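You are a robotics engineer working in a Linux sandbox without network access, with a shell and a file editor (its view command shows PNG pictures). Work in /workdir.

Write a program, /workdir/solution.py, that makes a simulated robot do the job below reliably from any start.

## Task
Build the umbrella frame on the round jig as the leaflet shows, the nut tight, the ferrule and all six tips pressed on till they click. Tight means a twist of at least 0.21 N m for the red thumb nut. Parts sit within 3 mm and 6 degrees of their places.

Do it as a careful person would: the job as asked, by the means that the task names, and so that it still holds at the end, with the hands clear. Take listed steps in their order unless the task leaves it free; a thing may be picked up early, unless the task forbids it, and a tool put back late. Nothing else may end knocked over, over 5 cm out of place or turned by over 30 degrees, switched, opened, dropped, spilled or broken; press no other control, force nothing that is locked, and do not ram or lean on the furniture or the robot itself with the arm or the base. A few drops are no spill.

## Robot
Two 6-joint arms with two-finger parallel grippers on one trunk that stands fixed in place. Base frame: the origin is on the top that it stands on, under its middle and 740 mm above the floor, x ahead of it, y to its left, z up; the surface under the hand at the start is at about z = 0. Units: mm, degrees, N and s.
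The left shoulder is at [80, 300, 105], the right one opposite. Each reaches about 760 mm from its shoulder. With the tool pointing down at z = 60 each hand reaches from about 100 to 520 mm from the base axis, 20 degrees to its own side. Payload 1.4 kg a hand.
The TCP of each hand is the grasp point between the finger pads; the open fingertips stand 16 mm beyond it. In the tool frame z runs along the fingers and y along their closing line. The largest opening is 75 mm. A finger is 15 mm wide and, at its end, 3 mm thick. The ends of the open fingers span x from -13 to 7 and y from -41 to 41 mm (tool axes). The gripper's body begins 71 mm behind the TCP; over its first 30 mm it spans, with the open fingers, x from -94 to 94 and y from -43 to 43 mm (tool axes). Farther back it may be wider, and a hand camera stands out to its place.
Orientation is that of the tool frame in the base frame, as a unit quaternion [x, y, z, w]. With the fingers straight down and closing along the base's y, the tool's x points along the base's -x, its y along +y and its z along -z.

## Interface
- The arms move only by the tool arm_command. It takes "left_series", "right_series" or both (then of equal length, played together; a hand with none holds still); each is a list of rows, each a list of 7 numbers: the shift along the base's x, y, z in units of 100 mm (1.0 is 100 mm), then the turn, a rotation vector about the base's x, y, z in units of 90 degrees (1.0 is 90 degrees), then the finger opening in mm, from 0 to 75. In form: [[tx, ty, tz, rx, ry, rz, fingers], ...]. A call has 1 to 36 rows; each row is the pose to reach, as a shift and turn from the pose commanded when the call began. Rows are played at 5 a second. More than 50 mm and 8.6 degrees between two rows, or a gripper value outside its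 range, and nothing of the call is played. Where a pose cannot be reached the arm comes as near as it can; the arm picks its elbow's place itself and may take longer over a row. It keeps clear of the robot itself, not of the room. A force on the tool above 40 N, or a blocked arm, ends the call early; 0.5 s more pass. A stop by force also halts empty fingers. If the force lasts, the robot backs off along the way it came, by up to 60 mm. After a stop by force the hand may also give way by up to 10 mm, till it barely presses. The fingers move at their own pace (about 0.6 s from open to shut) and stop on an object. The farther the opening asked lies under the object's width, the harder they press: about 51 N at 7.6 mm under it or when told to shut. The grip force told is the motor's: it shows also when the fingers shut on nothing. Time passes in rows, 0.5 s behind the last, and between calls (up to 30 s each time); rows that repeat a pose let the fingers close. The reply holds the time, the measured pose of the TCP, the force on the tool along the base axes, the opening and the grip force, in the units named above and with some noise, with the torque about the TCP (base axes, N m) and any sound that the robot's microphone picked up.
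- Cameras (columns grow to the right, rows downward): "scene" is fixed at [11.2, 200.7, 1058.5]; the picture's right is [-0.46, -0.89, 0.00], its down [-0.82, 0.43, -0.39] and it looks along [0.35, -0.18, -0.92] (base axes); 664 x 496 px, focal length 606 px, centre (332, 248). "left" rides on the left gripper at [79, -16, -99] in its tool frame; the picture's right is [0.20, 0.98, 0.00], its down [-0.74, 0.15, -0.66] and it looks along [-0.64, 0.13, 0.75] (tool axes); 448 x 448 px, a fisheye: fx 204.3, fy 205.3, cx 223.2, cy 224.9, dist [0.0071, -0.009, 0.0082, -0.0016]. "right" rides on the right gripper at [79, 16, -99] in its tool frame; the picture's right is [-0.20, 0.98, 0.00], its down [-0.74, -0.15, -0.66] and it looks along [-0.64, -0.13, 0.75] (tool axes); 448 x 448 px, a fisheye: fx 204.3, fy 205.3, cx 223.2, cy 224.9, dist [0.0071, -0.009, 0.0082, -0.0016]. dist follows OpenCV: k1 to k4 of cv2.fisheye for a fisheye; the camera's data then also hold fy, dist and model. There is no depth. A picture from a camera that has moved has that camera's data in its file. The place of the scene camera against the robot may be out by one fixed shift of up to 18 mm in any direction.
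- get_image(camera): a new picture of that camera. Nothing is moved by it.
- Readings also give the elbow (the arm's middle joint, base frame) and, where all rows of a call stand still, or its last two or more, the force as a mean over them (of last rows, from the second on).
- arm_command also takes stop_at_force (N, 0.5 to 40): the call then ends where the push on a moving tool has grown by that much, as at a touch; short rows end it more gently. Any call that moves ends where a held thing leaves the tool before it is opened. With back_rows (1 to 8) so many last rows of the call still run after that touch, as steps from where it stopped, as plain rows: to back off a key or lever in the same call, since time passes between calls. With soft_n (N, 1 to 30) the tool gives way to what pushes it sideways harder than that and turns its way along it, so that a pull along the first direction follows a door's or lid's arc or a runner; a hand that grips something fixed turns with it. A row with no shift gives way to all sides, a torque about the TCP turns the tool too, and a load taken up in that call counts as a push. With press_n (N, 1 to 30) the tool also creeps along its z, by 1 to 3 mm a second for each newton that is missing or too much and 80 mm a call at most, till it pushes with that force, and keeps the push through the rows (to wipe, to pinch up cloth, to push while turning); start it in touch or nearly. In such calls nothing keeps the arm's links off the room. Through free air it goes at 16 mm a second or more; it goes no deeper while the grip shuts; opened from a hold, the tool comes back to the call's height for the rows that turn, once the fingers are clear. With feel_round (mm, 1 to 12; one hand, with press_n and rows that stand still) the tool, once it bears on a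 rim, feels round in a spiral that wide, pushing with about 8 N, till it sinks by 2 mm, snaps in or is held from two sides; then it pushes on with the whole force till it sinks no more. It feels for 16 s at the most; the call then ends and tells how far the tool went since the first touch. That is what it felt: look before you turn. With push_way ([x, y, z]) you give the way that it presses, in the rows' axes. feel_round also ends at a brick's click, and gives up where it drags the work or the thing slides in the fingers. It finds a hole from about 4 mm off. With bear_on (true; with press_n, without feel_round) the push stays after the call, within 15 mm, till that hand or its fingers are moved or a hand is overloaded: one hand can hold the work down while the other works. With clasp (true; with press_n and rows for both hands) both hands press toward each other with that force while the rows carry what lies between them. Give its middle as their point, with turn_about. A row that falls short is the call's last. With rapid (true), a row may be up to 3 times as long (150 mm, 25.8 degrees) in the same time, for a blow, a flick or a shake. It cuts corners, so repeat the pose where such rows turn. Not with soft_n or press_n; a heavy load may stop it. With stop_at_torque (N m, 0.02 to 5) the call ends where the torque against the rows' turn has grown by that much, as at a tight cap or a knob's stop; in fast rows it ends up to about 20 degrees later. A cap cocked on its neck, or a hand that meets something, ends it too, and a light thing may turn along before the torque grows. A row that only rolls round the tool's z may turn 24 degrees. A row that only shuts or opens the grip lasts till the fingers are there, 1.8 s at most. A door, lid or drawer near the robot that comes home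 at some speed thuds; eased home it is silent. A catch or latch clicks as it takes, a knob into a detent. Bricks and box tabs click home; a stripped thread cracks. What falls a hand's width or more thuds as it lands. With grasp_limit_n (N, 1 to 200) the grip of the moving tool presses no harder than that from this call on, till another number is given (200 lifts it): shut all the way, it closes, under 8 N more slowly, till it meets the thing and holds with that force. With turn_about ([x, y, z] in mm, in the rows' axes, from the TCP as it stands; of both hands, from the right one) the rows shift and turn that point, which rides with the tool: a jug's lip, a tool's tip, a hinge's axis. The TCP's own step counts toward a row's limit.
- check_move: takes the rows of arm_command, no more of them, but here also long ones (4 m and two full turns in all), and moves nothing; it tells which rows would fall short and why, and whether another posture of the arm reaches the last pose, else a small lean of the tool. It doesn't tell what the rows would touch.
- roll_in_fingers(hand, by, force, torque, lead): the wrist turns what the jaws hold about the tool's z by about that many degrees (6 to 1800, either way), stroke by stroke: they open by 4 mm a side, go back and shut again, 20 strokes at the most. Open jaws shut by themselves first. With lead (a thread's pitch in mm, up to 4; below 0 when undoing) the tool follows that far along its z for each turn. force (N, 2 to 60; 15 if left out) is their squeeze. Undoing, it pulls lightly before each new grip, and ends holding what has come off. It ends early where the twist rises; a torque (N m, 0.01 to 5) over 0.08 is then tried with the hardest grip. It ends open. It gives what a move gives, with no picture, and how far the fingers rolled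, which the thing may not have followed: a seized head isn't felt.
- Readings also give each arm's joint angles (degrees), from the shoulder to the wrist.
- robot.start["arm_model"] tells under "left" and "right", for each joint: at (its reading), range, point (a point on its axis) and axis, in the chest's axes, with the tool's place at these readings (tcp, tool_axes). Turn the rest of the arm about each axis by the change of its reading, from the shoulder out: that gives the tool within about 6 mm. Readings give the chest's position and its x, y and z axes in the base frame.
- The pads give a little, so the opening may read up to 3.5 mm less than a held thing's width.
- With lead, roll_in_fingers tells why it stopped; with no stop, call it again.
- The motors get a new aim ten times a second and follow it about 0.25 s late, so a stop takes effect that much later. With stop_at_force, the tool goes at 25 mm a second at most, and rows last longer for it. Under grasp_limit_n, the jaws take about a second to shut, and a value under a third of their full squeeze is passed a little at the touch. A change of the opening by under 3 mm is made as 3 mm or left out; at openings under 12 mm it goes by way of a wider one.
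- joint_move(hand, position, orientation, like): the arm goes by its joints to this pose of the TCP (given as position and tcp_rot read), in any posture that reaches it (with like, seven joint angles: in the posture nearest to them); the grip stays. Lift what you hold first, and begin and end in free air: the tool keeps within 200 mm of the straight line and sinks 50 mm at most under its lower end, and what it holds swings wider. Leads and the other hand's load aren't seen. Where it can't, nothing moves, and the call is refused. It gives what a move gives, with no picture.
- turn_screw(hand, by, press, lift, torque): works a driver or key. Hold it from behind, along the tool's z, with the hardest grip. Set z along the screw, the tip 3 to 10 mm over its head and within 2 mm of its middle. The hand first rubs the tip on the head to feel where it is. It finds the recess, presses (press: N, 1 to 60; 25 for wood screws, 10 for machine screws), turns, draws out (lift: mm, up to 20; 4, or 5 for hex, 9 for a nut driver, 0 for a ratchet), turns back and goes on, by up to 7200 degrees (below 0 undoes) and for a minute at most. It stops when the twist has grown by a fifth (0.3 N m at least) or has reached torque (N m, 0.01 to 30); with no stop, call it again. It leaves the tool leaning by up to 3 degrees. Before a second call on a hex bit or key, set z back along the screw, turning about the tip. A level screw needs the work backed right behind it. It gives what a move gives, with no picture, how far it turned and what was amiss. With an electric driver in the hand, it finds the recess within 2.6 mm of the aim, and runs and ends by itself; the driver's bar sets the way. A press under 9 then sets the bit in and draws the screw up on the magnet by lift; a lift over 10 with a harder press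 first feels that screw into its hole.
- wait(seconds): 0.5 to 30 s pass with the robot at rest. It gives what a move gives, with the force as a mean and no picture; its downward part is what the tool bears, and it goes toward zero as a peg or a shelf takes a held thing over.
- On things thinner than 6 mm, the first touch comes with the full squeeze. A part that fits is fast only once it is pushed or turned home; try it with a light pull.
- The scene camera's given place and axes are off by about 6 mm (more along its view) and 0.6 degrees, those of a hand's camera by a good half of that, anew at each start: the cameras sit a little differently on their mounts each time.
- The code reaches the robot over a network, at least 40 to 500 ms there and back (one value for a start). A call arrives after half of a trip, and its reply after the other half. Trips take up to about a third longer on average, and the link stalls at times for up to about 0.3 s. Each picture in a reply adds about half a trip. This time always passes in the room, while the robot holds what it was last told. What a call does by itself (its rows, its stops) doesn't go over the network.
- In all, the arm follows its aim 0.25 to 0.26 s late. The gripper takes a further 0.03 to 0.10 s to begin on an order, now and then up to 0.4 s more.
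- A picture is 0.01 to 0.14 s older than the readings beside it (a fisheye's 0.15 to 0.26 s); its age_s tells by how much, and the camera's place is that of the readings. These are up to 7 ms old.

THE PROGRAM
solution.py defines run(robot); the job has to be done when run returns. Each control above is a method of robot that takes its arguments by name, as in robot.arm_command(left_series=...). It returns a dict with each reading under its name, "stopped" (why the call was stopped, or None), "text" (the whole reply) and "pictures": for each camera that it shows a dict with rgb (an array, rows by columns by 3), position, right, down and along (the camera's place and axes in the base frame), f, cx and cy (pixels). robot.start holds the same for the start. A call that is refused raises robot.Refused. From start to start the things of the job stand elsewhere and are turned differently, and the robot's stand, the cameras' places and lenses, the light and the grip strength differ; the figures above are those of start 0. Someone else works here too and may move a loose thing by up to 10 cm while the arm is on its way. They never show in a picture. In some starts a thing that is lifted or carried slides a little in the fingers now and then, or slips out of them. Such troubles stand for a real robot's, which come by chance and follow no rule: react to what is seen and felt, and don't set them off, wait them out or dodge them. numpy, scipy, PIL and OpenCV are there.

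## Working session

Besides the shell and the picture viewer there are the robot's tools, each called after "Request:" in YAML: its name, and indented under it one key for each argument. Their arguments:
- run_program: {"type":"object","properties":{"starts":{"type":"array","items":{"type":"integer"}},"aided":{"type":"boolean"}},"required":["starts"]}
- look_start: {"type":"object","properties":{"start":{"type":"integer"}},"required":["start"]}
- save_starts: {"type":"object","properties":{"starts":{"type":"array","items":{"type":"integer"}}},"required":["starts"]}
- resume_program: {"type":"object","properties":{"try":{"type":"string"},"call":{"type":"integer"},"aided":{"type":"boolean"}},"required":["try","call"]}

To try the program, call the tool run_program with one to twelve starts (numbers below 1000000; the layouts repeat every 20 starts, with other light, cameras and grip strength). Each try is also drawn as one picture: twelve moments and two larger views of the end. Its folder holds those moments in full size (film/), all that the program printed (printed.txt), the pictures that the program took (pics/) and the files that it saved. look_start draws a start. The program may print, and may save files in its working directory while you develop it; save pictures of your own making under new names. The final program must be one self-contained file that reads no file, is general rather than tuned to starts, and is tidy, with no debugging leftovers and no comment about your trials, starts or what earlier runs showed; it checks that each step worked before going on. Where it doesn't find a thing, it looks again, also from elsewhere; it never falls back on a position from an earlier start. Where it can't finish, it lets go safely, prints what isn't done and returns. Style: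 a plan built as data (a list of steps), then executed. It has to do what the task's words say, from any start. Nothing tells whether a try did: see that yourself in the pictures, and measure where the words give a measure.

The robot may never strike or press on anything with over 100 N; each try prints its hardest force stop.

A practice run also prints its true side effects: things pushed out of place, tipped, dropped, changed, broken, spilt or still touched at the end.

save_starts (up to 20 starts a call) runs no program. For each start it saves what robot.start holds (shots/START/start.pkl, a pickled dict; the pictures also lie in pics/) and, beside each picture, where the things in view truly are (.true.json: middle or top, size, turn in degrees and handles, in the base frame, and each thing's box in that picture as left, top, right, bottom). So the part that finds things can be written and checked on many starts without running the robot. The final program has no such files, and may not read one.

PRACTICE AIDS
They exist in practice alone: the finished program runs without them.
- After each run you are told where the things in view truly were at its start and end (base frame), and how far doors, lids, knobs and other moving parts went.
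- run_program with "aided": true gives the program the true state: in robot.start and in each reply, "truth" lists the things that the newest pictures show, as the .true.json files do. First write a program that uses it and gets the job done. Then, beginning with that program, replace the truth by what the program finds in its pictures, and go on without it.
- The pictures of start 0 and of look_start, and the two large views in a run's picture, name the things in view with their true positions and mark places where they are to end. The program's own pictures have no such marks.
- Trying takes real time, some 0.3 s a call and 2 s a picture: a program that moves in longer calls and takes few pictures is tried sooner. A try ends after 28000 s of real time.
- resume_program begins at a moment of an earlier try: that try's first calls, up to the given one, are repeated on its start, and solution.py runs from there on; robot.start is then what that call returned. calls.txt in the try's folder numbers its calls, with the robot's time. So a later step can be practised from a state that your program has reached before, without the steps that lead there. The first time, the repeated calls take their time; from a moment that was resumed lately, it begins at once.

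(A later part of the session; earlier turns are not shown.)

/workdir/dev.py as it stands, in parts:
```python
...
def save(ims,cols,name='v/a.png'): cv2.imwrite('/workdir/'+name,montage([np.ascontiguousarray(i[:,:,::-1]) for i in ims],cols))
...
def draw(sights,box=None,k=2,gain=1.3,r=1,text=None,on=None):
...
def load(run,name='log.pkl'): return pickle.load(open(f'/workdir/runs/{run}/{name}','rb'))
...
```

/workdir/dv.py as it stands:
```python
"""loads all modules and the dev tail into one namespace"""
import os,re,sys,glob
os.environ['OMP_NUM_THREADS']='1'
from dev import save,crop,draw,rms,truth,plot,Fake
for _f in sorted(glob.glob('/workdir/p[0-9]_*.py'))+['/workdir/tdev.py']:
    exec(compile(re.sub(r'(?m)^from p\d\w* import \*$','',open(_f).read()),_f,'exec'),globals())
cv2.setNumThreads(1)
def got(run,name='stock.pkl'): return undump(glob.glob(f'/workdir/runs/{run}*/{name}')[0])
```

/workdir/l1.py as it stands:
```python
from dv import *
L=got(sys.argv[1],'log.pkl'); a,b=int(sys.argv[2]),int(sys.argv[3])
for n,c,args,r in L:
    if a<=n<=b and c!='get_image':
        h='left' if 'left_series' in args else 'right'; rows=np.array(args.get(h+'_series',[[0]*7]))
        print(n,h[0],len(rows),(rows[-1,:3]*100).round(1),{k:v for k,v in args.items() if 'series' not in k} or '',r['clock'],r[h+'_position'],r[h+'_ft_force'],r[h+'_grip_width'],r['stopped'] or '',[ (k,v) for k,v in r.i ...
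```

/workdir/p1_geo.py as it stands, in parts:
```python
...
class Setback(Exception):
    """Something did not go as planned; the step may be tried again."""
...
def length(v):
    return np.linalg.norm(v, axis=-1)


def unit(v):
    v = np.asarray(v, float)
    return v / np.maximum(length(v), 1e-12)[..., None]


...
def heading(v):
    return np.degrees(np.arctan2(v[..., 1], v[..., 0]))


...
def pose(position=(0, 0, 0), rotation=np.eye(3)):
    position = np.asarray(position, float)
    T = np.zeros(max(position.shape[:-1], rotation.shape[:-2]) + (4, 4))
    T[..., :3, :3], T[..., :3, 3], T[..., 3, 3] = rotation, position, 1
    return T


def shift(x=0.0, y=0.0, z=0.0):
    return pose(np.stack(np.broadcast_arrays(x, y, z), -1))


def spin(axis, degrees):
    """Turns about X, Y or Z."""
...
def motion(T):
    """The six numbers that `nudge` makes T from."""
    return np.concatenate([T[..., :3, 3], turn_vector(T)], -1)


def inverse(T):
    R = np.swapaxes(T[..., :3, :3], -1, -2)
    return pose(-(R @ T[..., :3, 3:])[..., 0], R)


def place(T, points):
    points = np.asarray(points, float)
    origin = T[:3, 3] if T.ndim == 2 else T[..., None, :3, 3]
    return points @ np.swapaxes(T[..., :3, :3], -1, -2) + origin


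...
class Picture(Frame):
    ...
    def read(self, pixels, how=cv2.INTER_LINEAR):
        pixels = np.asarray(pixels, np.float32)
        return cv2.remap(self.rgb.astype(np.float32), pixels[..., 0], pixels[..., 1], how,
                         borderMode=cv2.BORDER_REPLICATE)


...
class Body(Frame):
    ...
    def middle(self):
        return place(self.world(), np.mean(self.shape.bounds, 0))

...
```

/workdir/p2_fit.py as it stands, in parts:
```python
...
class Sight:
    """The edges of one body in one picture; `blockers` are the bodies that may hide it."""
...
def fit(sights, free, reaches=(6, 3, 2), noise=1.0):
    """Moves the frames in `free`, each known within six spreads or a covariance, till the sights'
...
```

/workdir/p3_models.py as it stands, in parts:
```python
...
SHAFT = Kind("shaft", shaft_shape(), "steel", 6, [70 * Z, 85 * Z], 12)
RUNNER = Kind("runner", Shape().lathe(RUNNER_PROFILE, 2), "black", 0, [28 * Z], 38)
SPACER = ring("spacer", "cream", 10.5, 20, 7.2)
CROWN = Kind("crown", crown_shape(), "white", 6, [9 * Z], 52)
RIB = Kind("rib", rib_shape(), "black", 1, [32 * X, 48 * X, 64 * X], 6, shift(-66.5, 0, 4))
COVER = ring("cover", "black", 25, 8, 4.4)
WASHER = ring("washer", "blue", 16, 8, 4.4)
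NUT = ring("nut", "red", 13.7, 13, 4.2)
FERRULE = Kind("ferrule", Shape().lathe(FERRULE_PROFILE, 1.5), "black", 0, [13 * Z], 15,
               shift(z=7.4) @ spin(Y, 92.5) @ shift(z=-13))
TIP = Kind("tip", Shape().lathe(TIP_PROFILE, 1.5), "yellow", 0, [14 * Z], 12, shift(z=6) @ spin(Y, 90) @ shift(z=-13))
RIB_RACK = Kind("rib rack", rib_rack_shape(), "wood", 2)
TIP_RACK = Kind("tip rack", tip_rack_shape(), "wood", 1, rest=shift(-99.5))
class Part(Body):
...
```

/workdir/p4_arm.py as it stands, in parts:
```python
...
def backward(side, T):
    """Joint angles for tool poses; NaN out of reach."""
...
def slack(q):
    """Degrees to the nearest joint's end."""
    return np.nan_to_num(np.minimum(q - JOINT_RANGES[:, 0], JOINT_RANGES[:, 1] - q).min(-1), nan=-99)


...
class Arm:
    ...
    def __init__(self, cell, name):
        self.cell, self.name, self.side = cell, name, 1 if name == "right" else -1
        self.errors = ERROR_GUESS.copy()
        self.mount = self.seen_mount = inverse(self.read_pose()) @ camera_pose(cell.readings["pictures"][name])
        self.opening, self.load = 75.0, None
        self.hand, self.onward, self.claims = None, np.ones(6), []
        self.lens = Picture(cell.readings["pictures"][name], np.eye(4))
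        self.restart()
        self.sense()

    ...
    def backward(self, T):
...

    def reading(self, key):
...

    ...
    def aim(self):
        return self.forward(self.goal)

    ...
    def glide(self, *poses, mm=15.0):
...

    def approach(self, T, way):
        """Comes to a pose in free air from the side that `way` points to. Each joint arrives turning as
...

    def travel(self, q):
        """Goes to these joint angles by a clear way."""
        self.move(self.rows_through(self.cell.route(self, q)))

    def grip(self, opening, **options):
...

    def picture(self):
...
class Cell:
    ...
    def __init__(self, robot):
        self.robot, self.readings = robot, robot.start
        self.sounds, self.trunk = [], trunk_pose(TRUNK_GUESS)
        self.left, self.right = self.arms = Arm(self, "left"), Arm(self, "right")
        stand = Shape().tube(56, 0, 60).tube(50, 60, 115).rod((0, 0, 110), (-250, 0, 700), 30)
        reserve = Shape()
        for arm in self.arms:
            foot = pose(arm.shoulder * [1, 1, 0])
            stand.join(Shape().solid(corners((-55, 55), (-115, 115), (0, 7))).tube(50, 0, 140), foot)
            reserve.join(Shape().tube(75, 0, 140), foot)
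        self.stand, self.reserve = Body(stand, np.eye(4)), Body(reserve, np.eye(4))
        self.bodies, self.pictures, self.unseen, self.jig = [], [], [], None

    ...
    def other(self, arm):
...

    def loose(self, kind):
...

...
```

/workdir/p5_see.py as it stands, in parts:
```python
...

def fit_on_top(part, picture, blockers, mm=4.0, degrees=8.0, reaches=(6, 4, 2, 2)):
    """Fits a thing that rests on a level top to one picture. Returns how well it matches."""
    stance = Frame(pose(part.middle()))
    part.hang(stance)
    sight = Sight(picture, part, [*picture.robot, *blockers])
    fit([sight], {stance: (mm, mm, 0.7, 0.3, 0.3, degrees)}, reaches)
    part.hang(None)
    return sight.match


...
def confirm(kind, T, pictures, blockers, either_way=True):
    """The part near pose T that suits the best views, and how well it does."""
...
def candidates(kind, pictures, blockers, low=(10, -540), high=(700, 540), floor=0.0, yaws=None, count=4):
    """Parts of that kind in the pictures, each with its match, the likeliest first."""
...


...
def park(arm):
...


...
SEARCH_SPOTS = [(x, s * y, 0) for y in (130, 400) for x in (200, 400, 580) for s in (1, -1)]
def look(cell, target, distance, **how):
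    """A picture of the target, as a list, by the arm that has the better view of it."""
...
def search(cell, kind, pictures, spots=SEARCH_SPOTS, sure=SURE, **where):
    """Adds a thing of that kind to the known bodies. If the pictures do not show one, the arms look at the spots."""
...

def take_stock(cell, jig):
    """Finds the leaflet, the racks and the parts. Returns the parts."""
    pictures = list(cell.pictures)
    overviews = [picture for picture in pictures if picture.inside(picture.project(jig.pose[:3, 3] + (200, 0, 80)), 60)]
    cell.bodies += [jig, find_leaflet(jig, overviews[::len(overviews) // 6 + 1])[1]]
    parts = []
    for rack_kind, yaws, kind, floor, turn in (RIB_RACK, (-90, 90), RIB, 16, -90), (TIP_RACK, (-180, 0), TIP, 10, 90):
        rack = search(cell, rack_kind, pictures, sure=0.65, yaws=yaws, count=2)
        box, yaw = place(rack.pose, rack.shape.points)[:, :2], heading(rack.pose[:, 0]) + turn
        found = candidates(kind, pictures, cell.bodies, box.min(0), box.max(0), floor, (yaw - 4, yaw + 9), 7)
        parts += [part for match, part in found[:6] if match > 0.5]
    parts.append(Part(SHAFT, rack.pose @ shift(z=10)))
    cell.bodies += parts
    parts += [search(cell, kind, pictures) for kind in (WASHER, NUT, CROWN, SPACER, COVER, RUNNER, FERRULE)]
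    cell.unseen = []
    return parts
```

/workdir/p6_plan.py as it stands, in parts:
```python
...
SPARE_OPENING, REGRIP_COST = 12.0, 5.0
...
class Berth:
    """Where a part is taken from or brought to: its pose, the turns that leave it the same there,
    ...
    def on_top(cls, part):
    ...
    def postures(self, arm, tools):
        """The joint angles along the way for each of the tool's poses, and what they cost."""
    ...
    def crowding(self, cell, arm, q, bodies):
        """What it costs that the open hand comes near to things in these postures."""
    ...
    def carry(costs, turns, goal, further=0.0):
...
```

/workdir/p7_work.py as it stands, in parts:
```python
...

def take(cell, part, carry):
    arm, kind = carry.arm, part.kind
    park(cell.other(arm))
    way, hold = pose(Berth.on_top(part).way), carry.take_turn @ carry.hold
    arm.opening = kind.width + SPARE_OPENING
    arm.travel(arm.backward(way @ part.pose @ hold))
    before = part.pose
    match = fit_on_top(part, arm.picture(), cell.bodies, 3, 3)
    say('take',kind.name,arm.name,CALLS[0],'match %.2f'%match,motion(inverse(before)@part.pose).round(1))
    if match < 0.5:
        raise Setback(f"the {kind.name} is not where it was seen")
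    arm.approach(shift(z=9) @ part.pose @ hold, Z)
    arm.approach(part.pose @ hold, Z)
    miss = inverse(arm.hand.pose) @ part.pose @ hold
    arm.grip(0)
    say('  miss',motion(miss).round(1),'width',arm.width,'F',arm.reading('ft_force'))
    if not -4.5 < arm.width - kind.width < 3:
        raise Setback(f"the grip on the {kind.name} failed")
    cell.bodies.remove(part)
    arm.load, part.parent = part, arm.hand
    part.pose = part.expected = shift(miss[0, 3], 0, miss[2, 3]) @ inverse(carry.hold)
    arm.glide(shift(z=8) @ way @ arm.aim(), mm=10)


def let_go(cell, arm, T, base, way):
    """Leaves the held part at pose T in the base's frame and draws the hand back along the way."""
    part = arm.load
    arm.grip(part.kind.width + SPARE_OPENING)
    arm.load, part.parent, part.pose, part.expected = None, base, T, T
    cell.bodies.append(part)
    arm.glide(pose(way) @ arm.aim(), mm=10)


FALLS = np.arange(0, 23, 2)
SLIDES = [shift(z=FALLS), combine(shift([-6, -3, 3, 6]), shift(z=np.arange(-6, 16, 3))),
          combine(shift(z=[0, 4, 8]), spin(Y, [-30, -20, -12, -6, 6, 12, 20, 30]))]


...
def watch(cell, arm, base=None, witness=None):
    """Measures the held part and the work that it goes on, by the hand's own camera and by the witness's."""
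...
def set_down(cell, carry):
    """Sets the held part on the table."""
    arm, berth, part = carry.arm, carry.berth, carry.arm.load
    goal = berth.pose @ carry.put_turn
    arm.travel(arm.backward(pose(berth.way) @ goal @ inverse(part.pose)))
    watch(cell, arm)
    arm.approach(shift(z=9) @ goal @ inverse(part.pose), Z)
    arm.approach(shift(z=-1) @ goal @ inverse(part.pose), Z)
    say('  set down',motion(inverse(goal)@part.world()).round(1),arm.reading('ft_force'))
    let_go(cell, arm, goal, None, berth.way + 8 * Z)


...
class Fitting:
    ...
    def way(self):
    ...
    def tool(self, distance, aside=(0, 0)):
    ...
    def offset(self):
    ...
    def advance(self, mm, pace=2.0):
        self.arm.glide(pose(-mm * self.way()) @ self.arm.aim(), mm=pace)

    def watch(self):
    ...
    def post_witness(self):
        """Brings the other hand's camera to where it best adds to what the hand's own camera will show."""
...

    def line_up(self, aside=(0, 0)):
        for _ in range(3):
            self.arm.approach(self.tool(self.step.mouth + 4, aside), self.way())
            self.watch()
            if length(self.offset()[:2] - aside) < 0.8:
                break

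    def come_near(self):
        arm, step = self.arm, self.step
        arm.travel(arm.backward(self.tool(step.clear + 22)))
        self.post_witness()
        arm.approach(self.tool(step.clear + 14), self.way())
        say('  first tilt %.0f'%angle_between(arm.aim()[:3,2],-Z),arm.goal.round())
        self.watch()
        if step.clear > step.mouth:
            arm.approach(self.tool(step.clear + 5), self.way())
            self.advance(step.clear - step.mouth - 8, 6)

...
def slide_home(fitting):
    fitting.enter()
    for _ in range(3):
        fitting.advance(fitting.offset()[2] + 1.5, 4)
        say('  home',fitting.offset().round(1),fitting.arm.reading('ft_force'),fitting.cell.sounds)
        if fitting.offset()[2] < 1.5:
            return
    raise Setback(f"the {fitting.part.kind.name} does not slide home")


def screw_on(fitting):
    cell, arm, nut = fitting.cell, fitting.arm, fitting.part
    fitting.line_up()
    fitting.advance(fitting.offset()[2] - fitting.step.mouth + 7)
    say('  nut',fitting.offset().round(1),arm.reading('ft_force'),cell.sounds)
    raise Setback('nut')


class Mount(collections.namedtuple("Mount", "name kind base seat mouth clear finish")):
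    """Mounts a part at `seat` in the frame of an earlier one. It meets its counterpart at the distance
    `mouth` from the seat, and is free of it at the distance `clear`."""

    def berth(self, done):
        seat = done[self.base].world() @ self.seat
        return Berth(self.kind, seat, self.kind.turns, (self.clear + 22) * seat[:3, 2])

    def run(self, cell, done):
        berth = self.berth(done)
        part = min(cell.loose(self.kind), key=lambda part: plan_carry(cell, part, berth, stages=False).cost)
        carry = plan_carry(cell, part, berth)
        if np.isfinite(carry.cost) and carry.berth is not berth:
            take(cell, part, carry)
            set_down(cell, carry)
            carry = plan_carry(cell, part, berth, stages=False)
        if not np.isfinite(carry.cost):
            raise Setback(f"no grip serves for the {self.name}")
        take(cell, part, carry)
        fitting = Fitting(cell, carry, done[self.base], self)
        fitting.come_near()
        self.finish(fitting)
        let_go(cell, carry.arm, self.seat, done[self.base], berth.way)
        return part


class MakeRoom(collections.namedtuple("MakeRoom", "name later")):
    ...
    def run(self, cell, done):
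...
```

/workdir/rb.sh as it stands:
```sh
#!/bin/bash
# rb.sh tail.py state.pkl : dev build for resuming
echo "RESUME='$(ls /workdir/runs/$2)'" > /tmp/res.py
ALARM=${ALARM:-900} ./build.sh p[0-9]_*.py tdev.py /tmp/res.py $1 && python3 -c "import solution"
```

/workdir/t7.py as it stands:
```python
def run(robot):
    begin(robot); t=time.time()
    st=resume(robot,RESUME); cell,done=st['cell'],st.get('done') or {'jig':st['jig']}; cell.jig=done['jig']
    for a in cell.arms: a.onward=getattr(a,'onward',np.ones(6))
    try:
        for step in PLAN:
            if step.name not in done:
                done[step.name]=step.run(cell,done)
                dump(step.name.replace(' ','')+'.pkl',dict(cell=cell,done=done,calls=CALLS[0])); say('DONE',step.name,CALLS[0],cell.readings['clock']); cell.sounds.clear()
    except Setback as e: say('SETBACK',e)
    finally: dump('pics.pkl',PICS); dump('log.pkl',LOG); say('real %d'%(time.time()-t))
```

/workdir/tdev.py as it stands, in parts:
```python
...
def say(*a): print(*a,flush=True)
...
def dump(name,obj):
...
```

Request:
resume_program:
  try: "022_start0"
  call: 248
  aided: true

```text
start 0: the program ran to its end; ended at 940 s after 167 calls; force stops 0; side effects: none; picture: runs/024_start0/film.png
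truly, at the start (base frame, mm): umbrella shaft middle [473.0, 346.0, 81.0], turned -92.0 degrees; black runner middle [571.0, 433.0, 16.0], turned -175.0 degrees; cream spacer middle [139.0, 198.0, 10.0], turned 159.0 degrees; white crown middle [288.0, 211.0, 8.0], turned -165.0 degrees; black rib middle [367.0, -299.0, 20.0], turned 109.0 degrees; black rib middle [404.0, -290.0, 20.0], turned 109.0 degrees; black rib middle [441.0, -280.0, 20.0], turned 109.0 degrees; black rib middle [475.0, -262.0, 20.0], turned 109.0 degrees; black rib middle [512.0, -253.0, 20.0], turned 109.0 degrees; black rib middle [549.0, -244.0, 20.0], turned 109.0 degrees; black cover middle [184.0, 13.0, 4.0], turned -19.0 degrees; blue washer middle [481.0, -116.0, 4.0], turned -67.0 degrees; yellow tip middle [473.0, 301.0, 16.0], turned -92.0 degrees; yellow tip middle [471.0, 268.0, 16.0], turned -92.0 degrees; yellow tip middle [470.0, 235.0, 16.0], turned -92.0 degrees; yellow tip middle [469.0, 202.0, 16.0], turned -92.0 degrees
truly, at the end (base frame, mm): umbrella shaft middle [360.0, -50.0, 85.0], turned -150.0 degrees; black runner middle [360.0, -50.0, 62.0], turned 108.0 degrees; white crown middle [360.0, -50.0, 106.0], turned 150.0 degrees; black rib middle [289.0, -9.0, 109.0], turned 169.0 degrees; black rib middle [289.0, -91.0, 109.0], turned -139.0 degrees; black rib middle [431.0, -8.0, 109.0], turned 21.0 degrees; black rib middle [361.0, -132.0, 109.0], turned -99.0 degrees; black rib middle [360.0, 32.0, 109.0], turned 99.0 degrees; black rib middle [432.0, -90.0, 109.0], turned -48.0 degrees; black cover middle [361.0, -50.0, 118.0], turned -19.0 degrees; blue washer middle [174.0, -80.0, 4.0], turned -92.0 degrees; yellow tip middle [472.0, 300.0, 16.0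], turned -92.0 degrees; yellow tip middle [471.0, 267.0, 16.0], turned -92.0 degrees; yellow tip middle [469.0, 234.0, 16.0], turned -92.0 degrees; yellow tip middle [468.0, 201.0, 16.0], turned -92.0 degrees; yellow tip middle [467.0, 168.0, 16.0], turned -92.0 degrees
 -0.9  0.1] [0.9, 0.4, 0.9] []
DONE rib 5 355 808.5
take rib right 358 match 0.75 [ 2.4 -0.8 -0.1 -0.   0.1 -0.5]
  miss [-3.5  1.9 -4.  -0.3 -0.1  0.6] width 5.1 F [-1.8, -1.3, -0.7]
  witness 80 0.82 -> 0.30 6 [17. 47. 38. 80. 54. 49.] [ 33. 117. 170.]
  first tilt 36 [ 39.  23.  76.  66. 123.  64.]
  watch 367 75 72 98 97 81 84 86 87 [-4.4  0.1 16.5  0.3 -0.6  0.1] inhand [ 1.1 -0.2 -2.6 -0.1] true-mine r -0.7 z 0.6 tilt 90
  SLID [ 1.2 -0.1 -3.4  0.2  0.3  0.2] 0.60 0.71
  watch 370 56 85 96 96 61 86 85 85 [ 1.1  0.1  4.3  0.   0.6 -0.5] inhand [-0.  -0.1  0.5  0.2] true-mine r 0.0 z 0.4 tilt 90
  watch 373 69 83 94 96 61 84 84 83 [ 0.7 -1.   4.3  0.1 -0.3  0.1] inhand [ 0.4 -0.2  0.5 -0.2] true-mine r -0.4 z 0.2 tilt 90
  watch 376 58 88 97 95 71 86 89 85 [-1.   1.   4.5  0.   0.4 -0. ] inhand [-0.1 -0.   0.6  0.2] true-mine r -1.0 z -0.0 tilt 90
  enter [ 0.2  3.  -0.7  0.7  0.   0.1] [1.2, 1.8, 6.2] []
  watch 379 87 93 96 97 76 91 90 87 [-1.9  1.2 -1.   1.4 -1.8 -0.3] inhand [ 0.4 -0.2  0.5 -0.2] true-mine r -1.3 z 0.8 tilt 90
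  watch 382 74 90 96 97 71 91 89 87 [ 1.7  1.5  3.5 -0.9  1.8 -0.2] inhand [ 0.1 -0.   0.1  0.3] true-mine r 0.0 z -0.3 tilt 91
  watch 385 58 83 95 96 68 86 87 87 [ 0.6 -0.5  3.8  0.2 -0.1 -0.2] inhand [ 0.1 -0.  -0.   0.2] true-mine r 0.3 z 0.4 tilt 90
  enter [ 0.8  0.5 -7.1  0.4 -0.1 -0.2] [1.1, 0.3, 0.4] []
  watch 388 87 90 97 96 67 88 84 86 [ 0.3  0.1 -8.   0.2 -0.4 -0.1] inhand [ 0.6 -0.2  0.3 -0.3] true-mine r 0.3 z 0.7 tilt 90
  home [ 0.6  0.8 -1.4  0.4 -0.5 -0.1] [1.6, 1.0, 2.5] []
DONE rib 6 391 880.7
take cover right 394 match 0.96 [ 2.7  2.2 -0.6 -0.2  0.2 -0. ]
  miss [ 0.9 -0.6  1.1  0.1 -0.  -0. ] width 48.6 F [-0.5, -0.6, 1.9]
  witness 80 0.52 -> 0.18 10 [  55.  -14.  113.   52.   80. -111.] [-31. 156. 108.]
  first tilt 36 [39.  3. 93. 50. 86. -5.]
  SLID [ 1.   0.2 -3.7 -0.6 -1.6  0.4] 0.59 0.79
  watch 403 70 92 87 88 85 86 [-5.4 -1.4 15.3  0.8 -1.1  0.3] inhand [-0.   0.1 -0.  -0. ] true-mine r 0.6 z -1.4 tilt 0
  watch 406 66 87 86 95 86 87 [-0.6 -0.3  3.8  0.1 -0.9 -0.2] inhand [ 0.2  0.  -0.4 -0.7] true-mine r -0.0 z -1.0 tilt 2
  enter [ 0.5  0.6 -8.1  0.1 -0.8 -0.2] [0.6, 0.6, 1.6] []
  watch 409 85 89 76 70 84 84 [ 0.  -0.2 -8.  -0.9  3.  -0.2] inhand [ 0.5 -0.2  0.3  3.2] true-mine r 0.4 z -0.2 tilt 2
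  home [ 1.7 -0.5  0.6 -0.8  2.6 -0.3] [1.0, 1.1, 1.5] []
DONE cover 412 929.9
take washer right 415 match 0.03 [ 0.9 -0.9 -0.  -0.  -0.   0. ]
SETBACK the washer is not where it was seen
real 288
```

```bash
cd /workdir; head -70 runs/024_start0/printed.txt | cut -c1-150; rm -f v/a.png; cat > v3.py <<'E'
from dv import *
P={p.call:p for p in got(sys.argv[1],'pics.pkl')}; cell=got(sys.argv[1],sys.argv[2])['cell']; ims=[]
for a in sys.argv[3:]:
    p=P[int(a)]; S=[Sight(p,b,[*p.robot,*cell.bodies]) for b in cell.bodies]
    ims.append(draw(S,(0,0,448,448),1.3,text=a,r=0.7))
save(ims,min(3,len(ims)))
E
python3 v3.py 024 cover.pkl 415 358
```

```text
take rib right 250 match 0.85 [ 1.7 -0.5  0.1 -0.   0.  -0.2]
  miss [-0.4  0.4  0.5 -0.2  0.2  0. ] width 4.8 F [-0.2, -0.5, 0.4]
  witness 80 1.04 -> 0.30 70 [ 17.  21.  71.  54.  65. -25.] [ 17. 246. 102.]
  first tilt 24 [40. 24. 72. 61. 94.  9.]
  watch 259 44 82 95 86 89 82 89 89 [-2.6 -0.1 14.4 -0.3  0.6  0.1] inhand [ 0.4 -0.1 -1.9  0.5] true-mine r -0.7 z -0.1 tilt 90
  SLID [ 0.4 -0.1 -1.5 -0.1  0.4 -0.1] 0.72 0.78
  watch 262 63 76 95 83 83 65 89 87 [-0.4  0.4  3.2 -0.2  0.1 -0. ] inhand [ 0.1  0.  -0.4  0.1] true-mine r -0.1 z -0.5 tilt 90
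  enter [ 0.3  1.2 -8.  -0.2  0.1 -0. ] [4.6, 3.8, 2.1] []
  watch 265 11 94 94 81 73 55 92 86 [-0.1  0.1 -8.3 -0.1  0.2 -0.6] inhand [ 0.2  0.  -0.7  0.4] true-mine r -0.5 z -0.7 tilt 90
  home [ 1.7 -0.4 -0.5  0.  -0.2 -0.6] [2.3, 1.2, 3.0] []
DONE rib 1 268 612.1
take rib right 271 match 0.82 [ 1.8 -0.8 -0.2 -0.   0.  -0.2]
  miss [0.1 1.1 1.  0.2 0.  0. ] width 4.8 F [-1.2, -1.7, 2.3]
  witness 80 0.86 -> 0.20 11 [ 70.   6. 104.  78.  99. -58.] [-130.  182.  114.]
  first tilt 30 [ 43.  26.  71.  63.  68. -44.]
  watch 280 62 84 96 96 64 100 92 91 [-2.6  1.2 12.3 -0.3  0.1  0.3] inhand [ 1.2  0.1 -2.1  0.1] true-mine r -0.2 z -0.2 tilt 90
  watch 283 74 84 97 97 65 95 92 91 [-0.3 -2.   5.5 -0.3 -0.1 -0.3] inhand [ 1.1  0.  -1.8  0.1] true-mine r -0.5 z -0.6 tilt 90
  watch 286 59 76 96 96 73 95 93 91 [-0.2 -0.1  2.6  0.3 -0.2 -0.1] inhand [ 0.9  0.1 -1.8 -0.2] true-mine r -0.7 z 0.2 tilt 90
  enter [ 0.1 -0.2 -8.4  0.4 -0.1 -0.1] [0.9, 0.2, -0.3] []
  watch 289 100 78 97 94 69 100 89 91 [ 0.2 -0.2 -9.8  0.3 -0.4  0.1] inhand [ 1.7  0.  -1.5 -0.6] true-mine r -0.7 z 0.2 tilt 90
  home [ 0.2 -0.3 -1.   0.4 -0.4  0.1] [2.5, 1.0, 1.7] []
DONE rib 2 292 667.1
take rib right 295 match 0.93 [-1.9 -0.4 -0.1  0.   0.   0.2]
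  miss [ 0.3  0.2  0.3  0.  -0.1 -0. ] width 5.0 F [-0.2, -0.1, 1.3]
  witness 80 1.02 -> 0.25 21 [ 26.  22.  73.  70.  62. -25.] [-24. 217.  96.]
  first tilt 18 [ 62.  21.  81.  79. 107. -88.]
  watch 304 87 70 98 86 78 91 94 93 [ 1.5  2.1 14.1 -0.2  0.1 -0.2] inhand [ 0.5  0.2 -1.9  0.5] true-mine r 0.5 z -1.3 tilt 90
  watch 307 97 74 99 84 61 91 95 94 [ 0.1  0.4  6.   0.4 -0.1  0.1] inhand [ 0.4  0.3 -1.8  0.4] true-mine r 0.3 z -1.3 tilt 90
  enter [ 0.3 -0.3 -8.   0.5 -0.   0.2] [-0.2, 1.0, 2.1] []
  watch 310 48 91 98 94 68 91 95 92 [-0.2  0.2 -8.2  0.2 -0.1  0.3] inhand [ 0.5  0.2 -1.4  0.5] true-mine r 0.2 z -1.1 tilt 90
  home [-1.  -0.2  0.9  0.   0.1  0.3] [1.1, 3.1, 3.1] []
DONE rib 3 313 719.6
take rib right 316 match 0.93 [-0.6  1.  -0.6 -0.  -0.1 -0. ]
  miss [-0.8  0.  -0.3  0.4 -0.   0.1] width 5.0 F [1.5, -0.5, 0.5]
  witness 80 0.62 -> 0.18 8 [23. 34. 63. 69. 47. -1.] [-11. 177. 100.]
  first tilt 12 [41. 14. 83. 71. 92. 11.]
  watch 325 79 84 86 94 0 85 85 90 [-0.  -1.7 17.7  0.1  1.2  0.7] inhand [-0.2  0.4 -1.9 -1.2] true-mine r 0.4 z -0.7 tilt 90
  watch 328 79 66 76 94 0 56 86 89 [-0.5  0.3  2.8  0.3 -0.9 -0.2] inhand [-0.1  0.3 -0.5 -0.2] true-mine r 0.6 z 0.7 tilt 89
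  enter [-0.6  0.1 -9.6  0.4 -1.  -0.2] [0.7, 0.4, 0.4] []
  watch 331 82 79 83 93 0 64 85 87 [-0.4  0.4 -9.9  0.3 -1.1 -0.5] inhand [-0.1  0.2 -0.2 -0. ] true-mine r 0.7 z 1.0 tilt 89
  home [-0.5  0.7 -1.5  0.2 -0.9 -0.5] [0.2, 1.3, 2.3] []
DONE rib 4 334 764.1
take rib right 337 match 0.89 [-1.6  0.2 -0.5  0.  -0.1  0.1]
  miss [-0.1  0.4  1.5 -0.1  0.2 -0.3] width 4.8 F [0.8, 0.3, 0.1]
  witness 80 0.70 -> 0.18 19 [ 77.   6.  97.  40. 103. -39.] [-158.  101.   89.]
  first tilt 18 [ 33.  17.  81.  74.  74. -56.]
  watch 346 79 83 85 94 0 87 83 90 [-0.5 -1.5 16.1 -0.3  0.5  0.1] inhand [-0.4  0.3 -2.1 -0.6] true-mine r 0.4 z -0.7 tilt 90
  watch 349 74 81 86 94 0 79 82 87 [ 0.8  0.   4.  -0.1 -0.1  0.4] inhand [-0.3  0.1 -1.8 -0.6] true-mine r 0.1 z -0.3 tilt 89
  enter [ 0.8  0.7 -8.4 -0.1 -0.1  0.3] [0.9, -0.4, 0.7] []
  watch 352 75 78 84 92 0 87 85 89 [  0.3   0.4 -10.2  -0.1  -0.8   0.1] inhand [-0.1  0.2 -0.7  0.1] true-mine r -0.5 z 0.1 tilt 89
  home [ 0.3  0.4 -1.3 -0.  -0.9  0.1] [0.9, 0.4, 0.9] []
DONE rib 5 355 808.5
take rib right 358 match 0.75 [ 2.4 -0.8 -0.1 -0.   0.1 -0.5]
  miss [-3.5  1.9 -4.  -0.3 -0.1  0.6] width 5.1 F [-1.8, -1.3, -0.7]
  witness 80 0.82 -> 0.30 6 [17. 47. 38. 80. 54. 49.] [ 33. 117. 170.]
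  first tilt 36 [ 39.  23.  76.  66. 123.  64.]
  watch 367 75 72 98 97 81 84 86 87 [-4.4  0.1 16.5  0.3 -0.6  0.1] inhand [ 1.1 -0.2 -2.6 -0.1] true-mine r -0.7 z 0.6 tilt 90
  SLID [ 1.2 -0.1 -3.4  0.2  0.3  0.2] 0.60 0.71
  watch 370 56 85 96 96 61 86 85 85 [ 1.1  0.1  4.3  0.   0.6 -0.5] inhand [-0.  -0.1  0.5  0.2] true-mine r 0.0 z 0.4 tilt 90
  watch 373 69 83 94 96 61 84 84 83 [ 0.7 -1.   4.3  0.1 -0.3  0.1] inhand [ 0.4 -0.2  0.5 -0.2] true-mine r -0.4 z 0.2 tilt 90
  watch 376 58 88 97 95 71 86 89 85 [-1.   1.   4.5  0.   0.4 -0. ] inhand [-0.1 -0.   0.6  0.2] true-mine r -1.0 z -0.0 tilt 90
  enter [ 0.2  3.  -0.7  0.7  0.   0.1] [1.2, 1.8, 6.2] []
  watch 379 87 93 96 97 76 91 90 87 [-1.9  1.2 -1.   1.4 -1.8 -0.3] inhand [ 0.4 -0.2  0.5 -0.2] true-mine r -1.3 z 0.8 tilt 90
  watch 382 74 90 96 97 71 91 89 87 [ 1.7  1.5  3.5 -0.9  1.8 -0.2] inhand [ 0.1 -0.   0.1  0.3] true-mine r 0.0 z -0.3 tilt 91
  watch 385 58 83 95 96 68 86 87 87 [ 0.6 -0.5  3.8  0.2 -0.1 -0.2] inhand [ 0.1 -0.  -0.   0.2] true-mine r 0.3 z 0.4 tilt 90
  enter [ 0.8  0.5 -7.1  0.4 -0.1 -0.2] [1.1, 0.3, 0.4] []
  watch 388 87 90 97 96 67 88 84 86 [ 0.3  0.1 -8.   0.2 -0.4 -0.1] inhand [ 0.6 -0.2  0.3 -0.3] true-mine r 0.3 z 0.7 tilt 90
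  home [ 0.6  0.8 -1.4  0.4 -0.5 -0.1] [1.6, 1.0, 2.5] []
DONE rib 6 391 880.7
take cover right 394 match 0.96 [ 2.7  2.2 -0.6 -0.2  0.2 -0. ]
```

View /workdir/v/a.png

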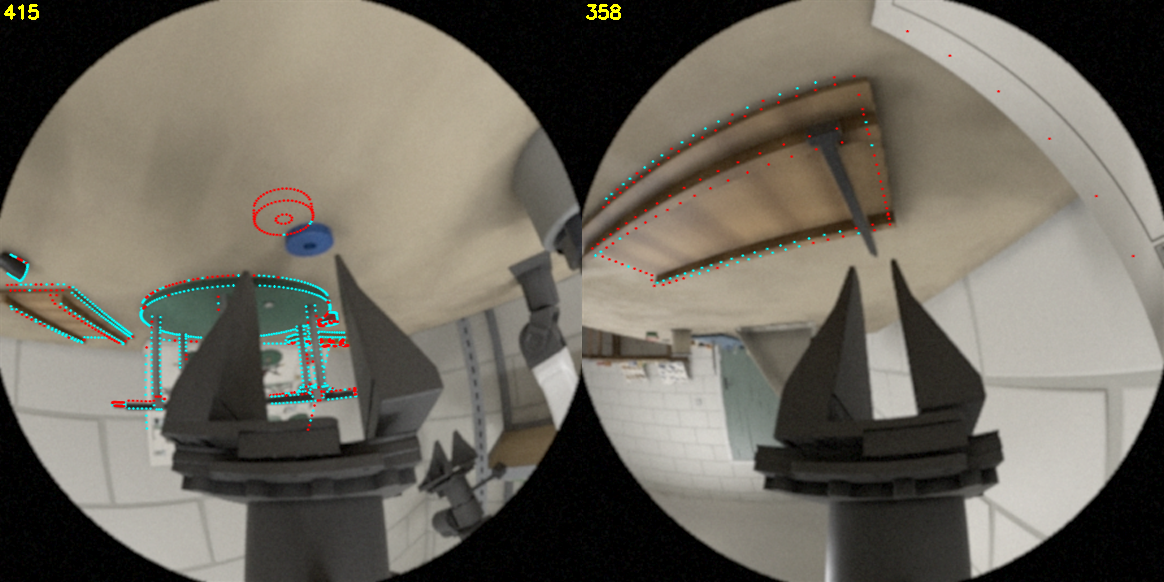

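```bash
cd /workdir; python3 l1.py 024 356 362 | cut -c1-150; python3 l1.py 024 366 378 | cut -c1-150; cat l2.py; python3 l1.py 022 241 249 | cut -c1-150
```

```text
356 l 22 [ 86.6 453.7 101.2]  814.1 [302.3, 360.4, 275.8] [1.8, 1.7, 4.0] 64.3  [("left joints allow a turn about the tool's z of", [130.0, -120.0]), 
357 r 27 [ 188.6 -136.7  -87.5]  820.5 [550.7, -234.8, 67.8] [1.6, 1.1, 1.2] 17.8  [("right joints allow a turn about the tool's z of", [30.0, -20.0])
359 r 7 [ -0.5  -2.6 -25.3]  823.6 [549.7, -238.6, 44.7] [-0.6, -0.8, 1.0] 17.8  [("right joints allow a turn about the tool's z of", [30.0, -40.0]), 
360 r 7 [ -2.1   0.1 -12.1]  825.9 [545.8, -238.6, 27.3] [-0.2, -0.2, 1.0] 17.8  [("right joints allow a turn about the tool's z of", [30.0, -60.0]), 
361 r 3 [-0.3 -0.1 -0.1]  827.5 [545.7, -238.8, 27.7] [-1.8, -1.3, -0.7] 5.1  [("right joints allow a turn about the tool's z of", [30.0, -60.0]), ('t
362 r 6 [-0.1 -0.1 42.1]  829.7 [544.8, -238.2, 69.8] [-2.3, -1.0, -0.8] 5.1  [("right joints allow a turn about the tool's z of", [30.0, -20.0]), ('t
368 r 7 [  3.7  -2.3 -13.2]  845.4 [428.7, -86.9, 129.2] [0.4, 0.2, 1.3] 5.1  [("right joints allow a turn about the tool's z of", [50.0, -40.0]), ('t
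371 r 8 [-0.9  0.9  0.3]  851.0 [428.3, -86.7, 130.4] [-0.4, -0.7, 0.6] 5.1  [("right joints allow a turn about the tool's z of", [50.0, -40.0]), ('tr
374 r 8 [-0.2  1.1 -0.8]  855.5 [427.2, -84.1, 129.5] [0.8, -0.4, -0.1] 5.1  [("right joints allow a turn about the tool's z of", [50.0, -40.0]), ('tr
377 r 8 [ -0.1   0.1 -12.6]  860.0 [429.2, -82.8, 124.8] [1.2, 1.8, 6.2] 5.1  [("right joints allow a turn about the tool's z of", [50.0, -30.0]), ('t
from dv import *
L=got(sys.argv[1],'log.pkl'); st=got(sys.argv[2]); cell=st['cell']; a,b=int(sys.argv[3]),int(sys.argv[4])
C={x.name:x.commanded for x in cell.arms}; Q={x.name:x.read_joints() for x in cell.arms}
for n,c,args,r in L:
    if c=='arm_command' and n<=b:
        h='left' if 'left_series' in args else 'right'; s=1 if h=='right' else -1; rows=np.array(args[h+'_series']); old=backward(s,C[h])
        C[h]=pose(C[h][:3,3]+rows[-1,:3]*100,Rotation.from_rotvec(rows[-1,3:6]*90,degrees=True).as_matrix()@C[h][:3,:3])
        T=pose(r[h+'_position'],Rotation.from_quat(r[h+'_tcp_rot']).as_matrix()); q=backward(s,T)
        if n>=a: print(n,h[0],'%2d'%len(rows),'dq',(backward(s,C[h])-old).round(1),'err',(q-backward(s,C[h])).round(2),(T-C[h])[:3,3].round(1))
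        Q[h]=q
241 r 3 [-0.2 -0.  -0. ]  551.3 [480.7, -115.1, 17.1] [0.7, -0.2, 2.0] 30.6  [("right joints allow a turn about the tool's z of", [40.0, -200.0])]
242 r 6 [ 0.  -0.1 41.2]  553.5 [481.2, -115.1, 53.4] [-2.7, -0.5, -1.5] 30.6  [("right joints allow a turn about the tool's z of", [40.0, -30.0])]
243 r 27 [-325.2    8.8   -6. ]  559.9 [156.4, -103.2, 49.7] [-0.2, 0.2, 0.6] 30.6  [("right joints allow a turn about the tool's z of", [120.0, -130.
245 r 7 [ -1.3  -1.  -23.1]  563.1 [154.1, -106.3, 26.1] [0.4, 0.3, -0.1] 30.6  [("right joints allow a turn about the tool's z of", [120.0, -130.0])]
246 r 7 [-0.4 -2.  -6.4]  565.5 [153.4, -109.4, 19.8] [1.0, 1.5, -0.9] 30.6  [("right joints allow a turn about the tool's z of", [120.0, -130.0])]
247 r 3 [-0.  -0.1 -0. ]  567.2 [153.9, -109.4, 19.6] [-0.3, -0.1, 0.2] 43.5  [("right joints allow a turn about the tool's z of", [120.0, -130.0])]
248 r 6 [ 0.5 -0.3 41.3]  569.4 [154.1, -110.8, 58.0] [-0.3, -0.1, -0.4] 43.5  [("right joints allow a turn about the tool's z of", [120.0, -130.0])]
249 r 26 [ 276.7 -134.3    6.1]  576.5 [430.6, -244.5, 65.8] [-1.9, 0.0, 0.1] 17.4  [("right joints allow a turn about the tool's z of", [30.0, -210.0
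```

```bash
cd /workdir; python3 - <<'E'
def sub(f,a,b,n=1):
    s=open(f).read(); assert s.count(a)>=1,(f,a); open(f,'w').write(s.replace(a,b) if n==0 else s.replace(a,b,n))
sub('p4_arm.py','''    def travel(self, q):''','''    def settle(self, T, way, within):
        """Approaches a pose till the hand is that near to it, across the way."""
        for _ in range(4):
            self.approach(T, way)
            miss = (self.hand.pose - T)[:3, 3]
            if length(miss - 0.7 * (miss @ way) * way) < within:
                return

    def travel(self, q):''')
sub('p5_see.py','''def fit_on_top(part, picture, blockers, mm=4.0, degrees=8.0, reaches=(6, 4, 2, 2)):''','''def fit_on_top(part, picture, blockers, spread=(4, 4, 0.7, 0.3, 0.3, 8)):''')
sub('p5_see.py','''    fit([sight], {stance: (mm, mm, 0.7, 0.3, 0.3, degrees)}, reaches)''','''    fit([sight], {stance: spread}, (6, 4, 2, 2))''')
s=open('p5_see.py').read()
a=s.index('def take_stock(')
s=s[:a]+'''STOCK = {SHAFT: 1, RIB: 6, TIP: 6, WASHER: 1, NUT: 1, CROWN: 1, SPACER: 1, COVER: 1, RUNNER: 1, FERRULE: 1}
RACKS = [(RIB_RACK, (-90, 90), RIB, 16, -90), (TIP_RACK, (-180, 0), TIP, 10, 90)]


def missing(cell, kind):
    things = [*cell.bodies, *(arm.load for arm in cell.arms)]
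    return STOCK.get(kind, 1) - sum(isinstance(thing, Part) and thing.kind is kind for thing in things)


def take_stock(cell, pictures, spots=()):
    """Finds the racks and the parts whose places are not known, looking first at the spots if need be."""
    spots = [*spots, *SEARCH_SPOTS]
    for rack_kind, yaws, kind, floor, turn in RACKS:
        if missing(cell, rack_kind):
            search(cell, rack_kind, pictures, spots, sure=0.65, yaws=yaws, count=2)
        rack = cell.loose(rack_kind)[0]
        box, yaw = place(rack.pose, rack.shape.points)[:, :2], heading(rack.pose[:, 0]) + turn
        for closer in False, True:
            if missing(cell, kind):
                views = look(cell, rack.middle(), 220) if closer else pictures
                found = candidates(kind, views, cell.bodies, box.min(0), box.max(0), floor, (yaw - 4, yaw + 9), 7)
                cell.bodies += [part for match, part in found[:missing(cell, kind)] if match > 0.5]
    if missing(cell, SHAFT):
        cell.bodies.append(Part(SHAFT, rack.pose @ shift(z=10)))
    for kind in STOCK:
        for _ in range(missing(cell, kind)):
            search(cell, kind, pictures, spots)


def look_again(cell, spot):
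    """Looks over the table around a spot, forgets what is no longer in its place and finds it again."""
    pictures = [picture for turn in (-40, 40) for picture in look(cell, spot, 260, turn=turn)]
    for part in [body for body in cell.bodies if isinstance(body, Part) and not body.parent]:
        others = [body for body in cell.bodies if body is not part]
        if length(part.middle() - spot) < 60 + part.radius and confirm(part.kind, part.pose, pictures, others, False)[0] < 0.45:
            cell.bodies.remove(part)
    take_stock(cell, pictures, [spot + (x, y, 0) for x, y in ((-70, 0), (0, 70), (0, -70), (70, 0))])
'''
open('p5_see.py','w').write(s)

s=open('p7_work.py').read()
a=s.index('    before = part.pose'); b=s.index('    miss = inverse(arm.hand.pose)')
s=s[:a]+'''    before = part.pose
    match = fit_on_top(part, arm.picture(), cell.bodies, (3, 3, 2, 0.3, 0.3, 3))
    say('take',kind.name,arm.name,CALLS[0],'match %.2f'%match,motion(inverse(before)@part.pose).round(1))
    if match < 0.5:
        cell.bodies.remove(part)
        look_again(cell, part.middle())
        raise Setback(f"the {kind.name} was not where it had been seen")
    arm.settle(shift(z=9) @ part.pose @ hold, Z, 1.2)
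    arm.glide(part.pose @ hold, mm=3)
'''+s[b:]
a=s.index('    def line_up('); b=s.index('    def come_near(')
s=s[:a]+'''    def line_up(self, aside=(0, 0)):
        for _ in range(3):
            self.arm.settle(self.tool(self.step.mouth + 4, aside), self.way(), 1.5)
            self.watch()
            miss = length(self.offset()[:2] - aside)
            if miss < 2:
                break
        if miss > 0.7:
            self.arm.settle(self.tool(self.step.mouth + 4, aside), self.way(), 0.7)

'''+s[b:]
s=s.replace('''        if fitting.offset()[2] < 1.5:
            return
''','''        if fitting.offset()[2] < 1.5:
            return 0
''')
s=s.replace('''        self.finish(fitting)
        let_go(cell, carry.arm, self.seat, done[self.base], berth.way)
''','''        gap = self.finish(fitting)
        let_go(cell, carry.arm, self.seat @ shift(z=gap), done[self.base], berth.way - gap * unit(berth.way))
''')
a=s.index('def screw_on('); b=s.index('class Mount(')
s=s[:a]+'''def longest_stroke(cell, arm, hold, poses, bodies):
    """The longest clear turn of the hand round an upright part, clockwise from above: its first and last heading."""
    yaws = np.arange(540, -181, -5.0)
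    costs = np.zeros(len(yaws))
    for T in poses:
        berth = Berth(NUT, T, None, 6 * Z)
        q, cost = berth.postures(arm, T @ spin(Z, yaws[:72]) @ hold)
        reached = np.flatnonzero(np.isfinite(cost) & (slack(q).min(0) > 8))
        cost = np.full(72, np.inf)
        cost[reached] = berth.crowding(cell, arm, q[:, reached], bodies) if len(reached) else 0
        costs += np.resize(cost, len(yaws))
    runs = [yaws[list(index)] for clear, index in itertools.groupby(range(len(yaws)), lambda i: costs[i] < 1.5) if clear]
    return max(((run[0], run[-1]) for run in runs), key=lambda run: run[0] - run[1], default=(0, 0))


def screw_on(fitting):
    cell, arm, nut = fitting.cell, fitting.arm, fitting.part
    fitting.line_up()
    fitting.advance(fitting.offset()[2] - fitting.step.mouth + 7)
    say('  nut',fitting.offset().round(1),arm.reading('ft_force'),cell.sounds)
    fitting.watch()
    dump('nutdown.pkl',dict(cell=cell,fitting=fitting,calls=CALLS[0]))
    raise SystemExit('nut')


'''+s[b:]
open('p7_work.py','w').write(s)
s=open('t7.py').read()
s=s.replace('''                done[step.name]=step.run(cell,done)
''','''                for attempt in range(2):
                    try: done[step.name]=step.run(cell,done); break
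                    except Setback as e:
                        say('setback',e)
                        if attempt or any(a.load for a in cell.arms): raise
''')
open('t7.py','w').write(s)
E
ALARM=1500 ./rb.sh t7.py 024_start0/cover.pkl; tail -5 runs/024_start0/calls.txt
```

```text
411 927.3 s arm_command
412 929.9 s arm_command
413 936.1 s arm_command
414 939.5 s arm_command
415 939.9 s get_image
```

Request:
resume_program:
  try: "024_start0"
  call: 412
  aided: true

```text
start 0: the program ran to its end; ended at 961 s after 13 calls; force stops 0; side effects: none; picture: runs/025_start0/film.png
truly, at the start (base frame, mm): umbrella shaft middle [473.0, 346.0, 81.0], turned -92.0 degrees; black runner middle [571.0, 433.0, 16.0], turned -175.0 degrees; cream spacer middle [139.0, 198.0, 10.0], turned 159.0 degrees; white crown middle [288.0, 211.0, 8.0], turned -165.0 degrees; black rib middle [367.0, -299.0, 20.0], turned 109.0 degrees; black rib middle [404.0, -290.0, 20.0], turned 109.0 degrees; black rib middle [441.0, -280.0, 20.0], turned 109.0 degrees; black rib middle [475.0, -262.0, 20.0], turned 109.0 degrees; black rib middle [512.0, -253.0, 20.0], turned 109.0 degrees; black rib middle [549.0, -244.0, 20.0], turned 109.0 degrees; black cover middle [184.0, 13.0, 4.0], turned -19.0 degrees; blue washer middle [481.0, -116.0, 4.0], turned -67.0 degrees; yellow tip middle [473.0, 301.0, 16.0], turned -92.0 degrees; yellow tip middle [471.0, 268.0, 16.0], turned -92.0 degrees; yellow tip middle [470.0, 235.0, 16.0], turned -92.0 degrees; yellow tip middle [469.0, 202.0, 16.0], turned -92.0 degrees
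truly, at the end (base frame, mm): umbrella shaft middle [360.0, -50.0, 85.0], turned -150.0 degrees; black runner middle [360.0, -49.0, 62.0], turned 108.0 degrees; cream spacer middle [359.0, -50.0, 88.0], turned 101.0 degrees; white crown middle [360.0, -50.0, 106.0], turned 150.0 degrees; black rib middle [288.0, -8.0, 109.0], turned 173.0 degrees; black rib middle [289.0, -90.0, 109.0], turned -117.0 degrees; black rib middle [431.0, -8.0, 109.0], turned -6.0 degrees; black rib middle [361.0, -131.0, 109.0], turned 24.0 degrees; black rib middle [360.0, 33.0, 109.0], turned 72.0 degrees; black rib middle [431.0, -89.0, 109.0], turned -78.0 degrees; black cover middle [360.0, -49.0, 118.0], turned -19.0 degrees; blue washer middle [194.0, -7.0, 4.0], turned -92.0 degrees; yellow tip middle [472.0, 300.0, 16.0], turned -92.0 degrees; yellow tip middle [471.0, 267.0, 16.0], turned -92.0 degrees; yellow tip middle [469.0, 234.0, 16.0], turned -92.0 degrees; yellow tip middle [468.0, 201.0, 16.0], turned -92.0 degrees
take washer right 415 match 0.07 [ 0.6  1.7  1.3  0.   0.  -0. ]
setback the washer was not where it had been seen
take washer right 421 match 0.97 [ 2.1  2.  -1.6 -0.   0.   0. ]
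  miss [ 0.9 -0.   2.2  0.3 -0.2  0.1] width 0.0 F [0.0, -1.5, 3.8]
setback the grip on the washer failed
SETBACK the grip on the washer failed
real 14
```

```bash
cd /workdir; python3 - <<'E'
def sub(f,a,b,n=1):
    s=open(f).read(); assert s.count(a)>=1,(f,a); open(f,'w').write(s.replace(a,b) if n==0 else s.replace(a,b,n))
sub('p4_arm.py','''        self.hand, self.onward, self.claims = None, np.ones(6), []
''','''        self.hand, self.onward, self.claims = None, np.ones(6), []
        self.retreat, self.carry = [], None
''')
sub('p4_arm.py','''    def travel(self, q):''','''    def withdraw(self):
        """Goes back into free air by the poses noted on the way in."""
        poses, self.retreat = self.retreat, []
        if poses:
            self.glide(*poses, mm=10)

    def holds(self, kind):
        return -4.5 < self.width - kind.width < 3 and self.width > 2

    def travel(self, q):''')
s=open('p7_work.py').read()
a=s.index('def take('); b=s.index('FALLS =')
s=s[:a]+'''def take(cell, part, carry):
    arm, kind = carry.arm, part.kind
    park(cell.other(arm))
    way, hold = pose(Berth.on_top(part).way), carry.take_turn @ carry.hold
    arm.opening, cell.focus = kind.width + SPARE_OPENING, part.middle()
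    arm.travel(arm.backward(way @ part.pose @ hold))
    before = part.pose
    match = fit_on_top(part, arm.picture(), cell.bodies, (3, 3, 2, 0.3, 0.3, 3))
    say('take',kind.name,arm.name,CALLS[0],'match %.2f'%match,motion(inverse(before)@part.pose).round(1))
    if match < 0.5:
        raise Setback(f"the {kind.name} is not where it was seen")
    arm.retreat = [shift(z=8) @ way @ part.pose @ hold]
    arm.settle(shift(z=9) @ part.pose @ hold, Z, 1.2)
    arm.glide(part.pose @ hold, mm=3)
    miss = inverse(arm.hand.pose) @ part.pose @ hold
    arm.grip(0)
    say('  miss',motion(miss).round(1),'width',arm.width,'F',arm.reading('ft_force'))
    if not arm.holds(kind):
        arm.grip(kind.width + SPARE_OPENING)
        raise Setback(f"the grip on the {kind.name} failed")
    cell.bodies.remove(part)
    arm.load, part.parent = part, arm.hand
    arm.carry = carry._replace(berth=Berth(kind, part.pose, None, way[:3, 3]), put_turn=carry.take_turn)
    part.pose = part.expected = shift(miss[0, 3], 0, miss[2, 3]) @ inverse(carry.hold)
    arm.withdraw()


def let_go(cell, arm, T, base):
    """Leaves the held part at pose T in the base's frame and draws the hand back."""
    part = arm.load
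    arm.grip(part.kind.width + SPARE_OPENING)
    arm.load, part.parent, part.pose, part.expected = None, base, T, T
    cell.bodies.append(part)
    arm.withdraw()


'''+s[b:]
s=s.replace('''    arm.approach(shift(z=9) @ goal @ inverse(part.pose), Z)
    arm.approach(shift(z=-1) @ goal @ inverse(part.pose), Z)
''','''    arm.retreat = [pose(berth.way + 8 * Z) @ goal @ inverse(part.pose)]
    arm.settle(shift(z=9) @ goal @ inverse(part.pose), Z, 1.5)
    arm.glide(shift(z=-1) @ goal @ inverse(part.pose), mm=3)
''').replace("let_go(cell, arm, goal, None, berth.way + 8 * Z)","let_go(cell, arm, goal, None)")
s=s.replace('''        self.post_witness()
''','''        self.post_witness()
        arm.retreat = [arm.aim()]
''')
s=s.replace('''        let_go(cell, carry.arm, self.seat @ shift(z=gap), done[self.base], berth.way - gap * unit(berth.way))
''','''        let_go(cell, carry.arm, self.seat @ shift(z=gap), done[self.base])
''')
s=s.replace('''        self.arm.glide(pose(-mm * self.way()) @ self.arm.aim(), mm=pace)
''','''        self.arm.retreat = [pose((self.step.clear + 22 - self.offset()[2]) * self.way()) @ self.arm.aim()]
        self.arm.glide(pose(-mm * self.way()) @ self.arm.aim(), mm=pace)
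''')
s+='''

def recover(cell):
    """Brings the hands back into free air, empty, and finds what has gone astray."""
    for arm in cell.arms:
        if arm.load and not arm.holds(arm.load.kind):
            arm.opening, arm.load, cell.focus = arm.load.kind.width + SPARE_OPENING, None, arm.hand.pose[:3, 3] * [1, 1, 0]
        arm.withdraw()
    for arm in cell.arms:
        if arm.load:
            park(cell.other(arm))
            set_down(cell, arm.carry)
    look_again(cell, cell.focus)
'''
open('p7_work.py','w').write(s)
sub('p4_arm.py','''self.bodies, self.pictures, self.unseen, self.jig = [], [], [], None''','''self.bodies, self.pictures, self.unseen, self.jig, self.focus = [], [], [], None, None''')
s=open('t7.py').read()
s=s.replace('''                        if attempt or any(a.load for a in cell.arms): raise
''','''                        if attempt==3: raise
                        recover(cell)
''').replace('range(2)','range(4)').replace("a.onward=getattr(a,'onward',np.ones(6))","a.retreat=getattr(a,'retreat',[])")
open('t7.py','w').write(s)
E
ALARM=1500 ./rb.sh t7.py 024_start0/cover.pkl
```

```text
(no output)
```

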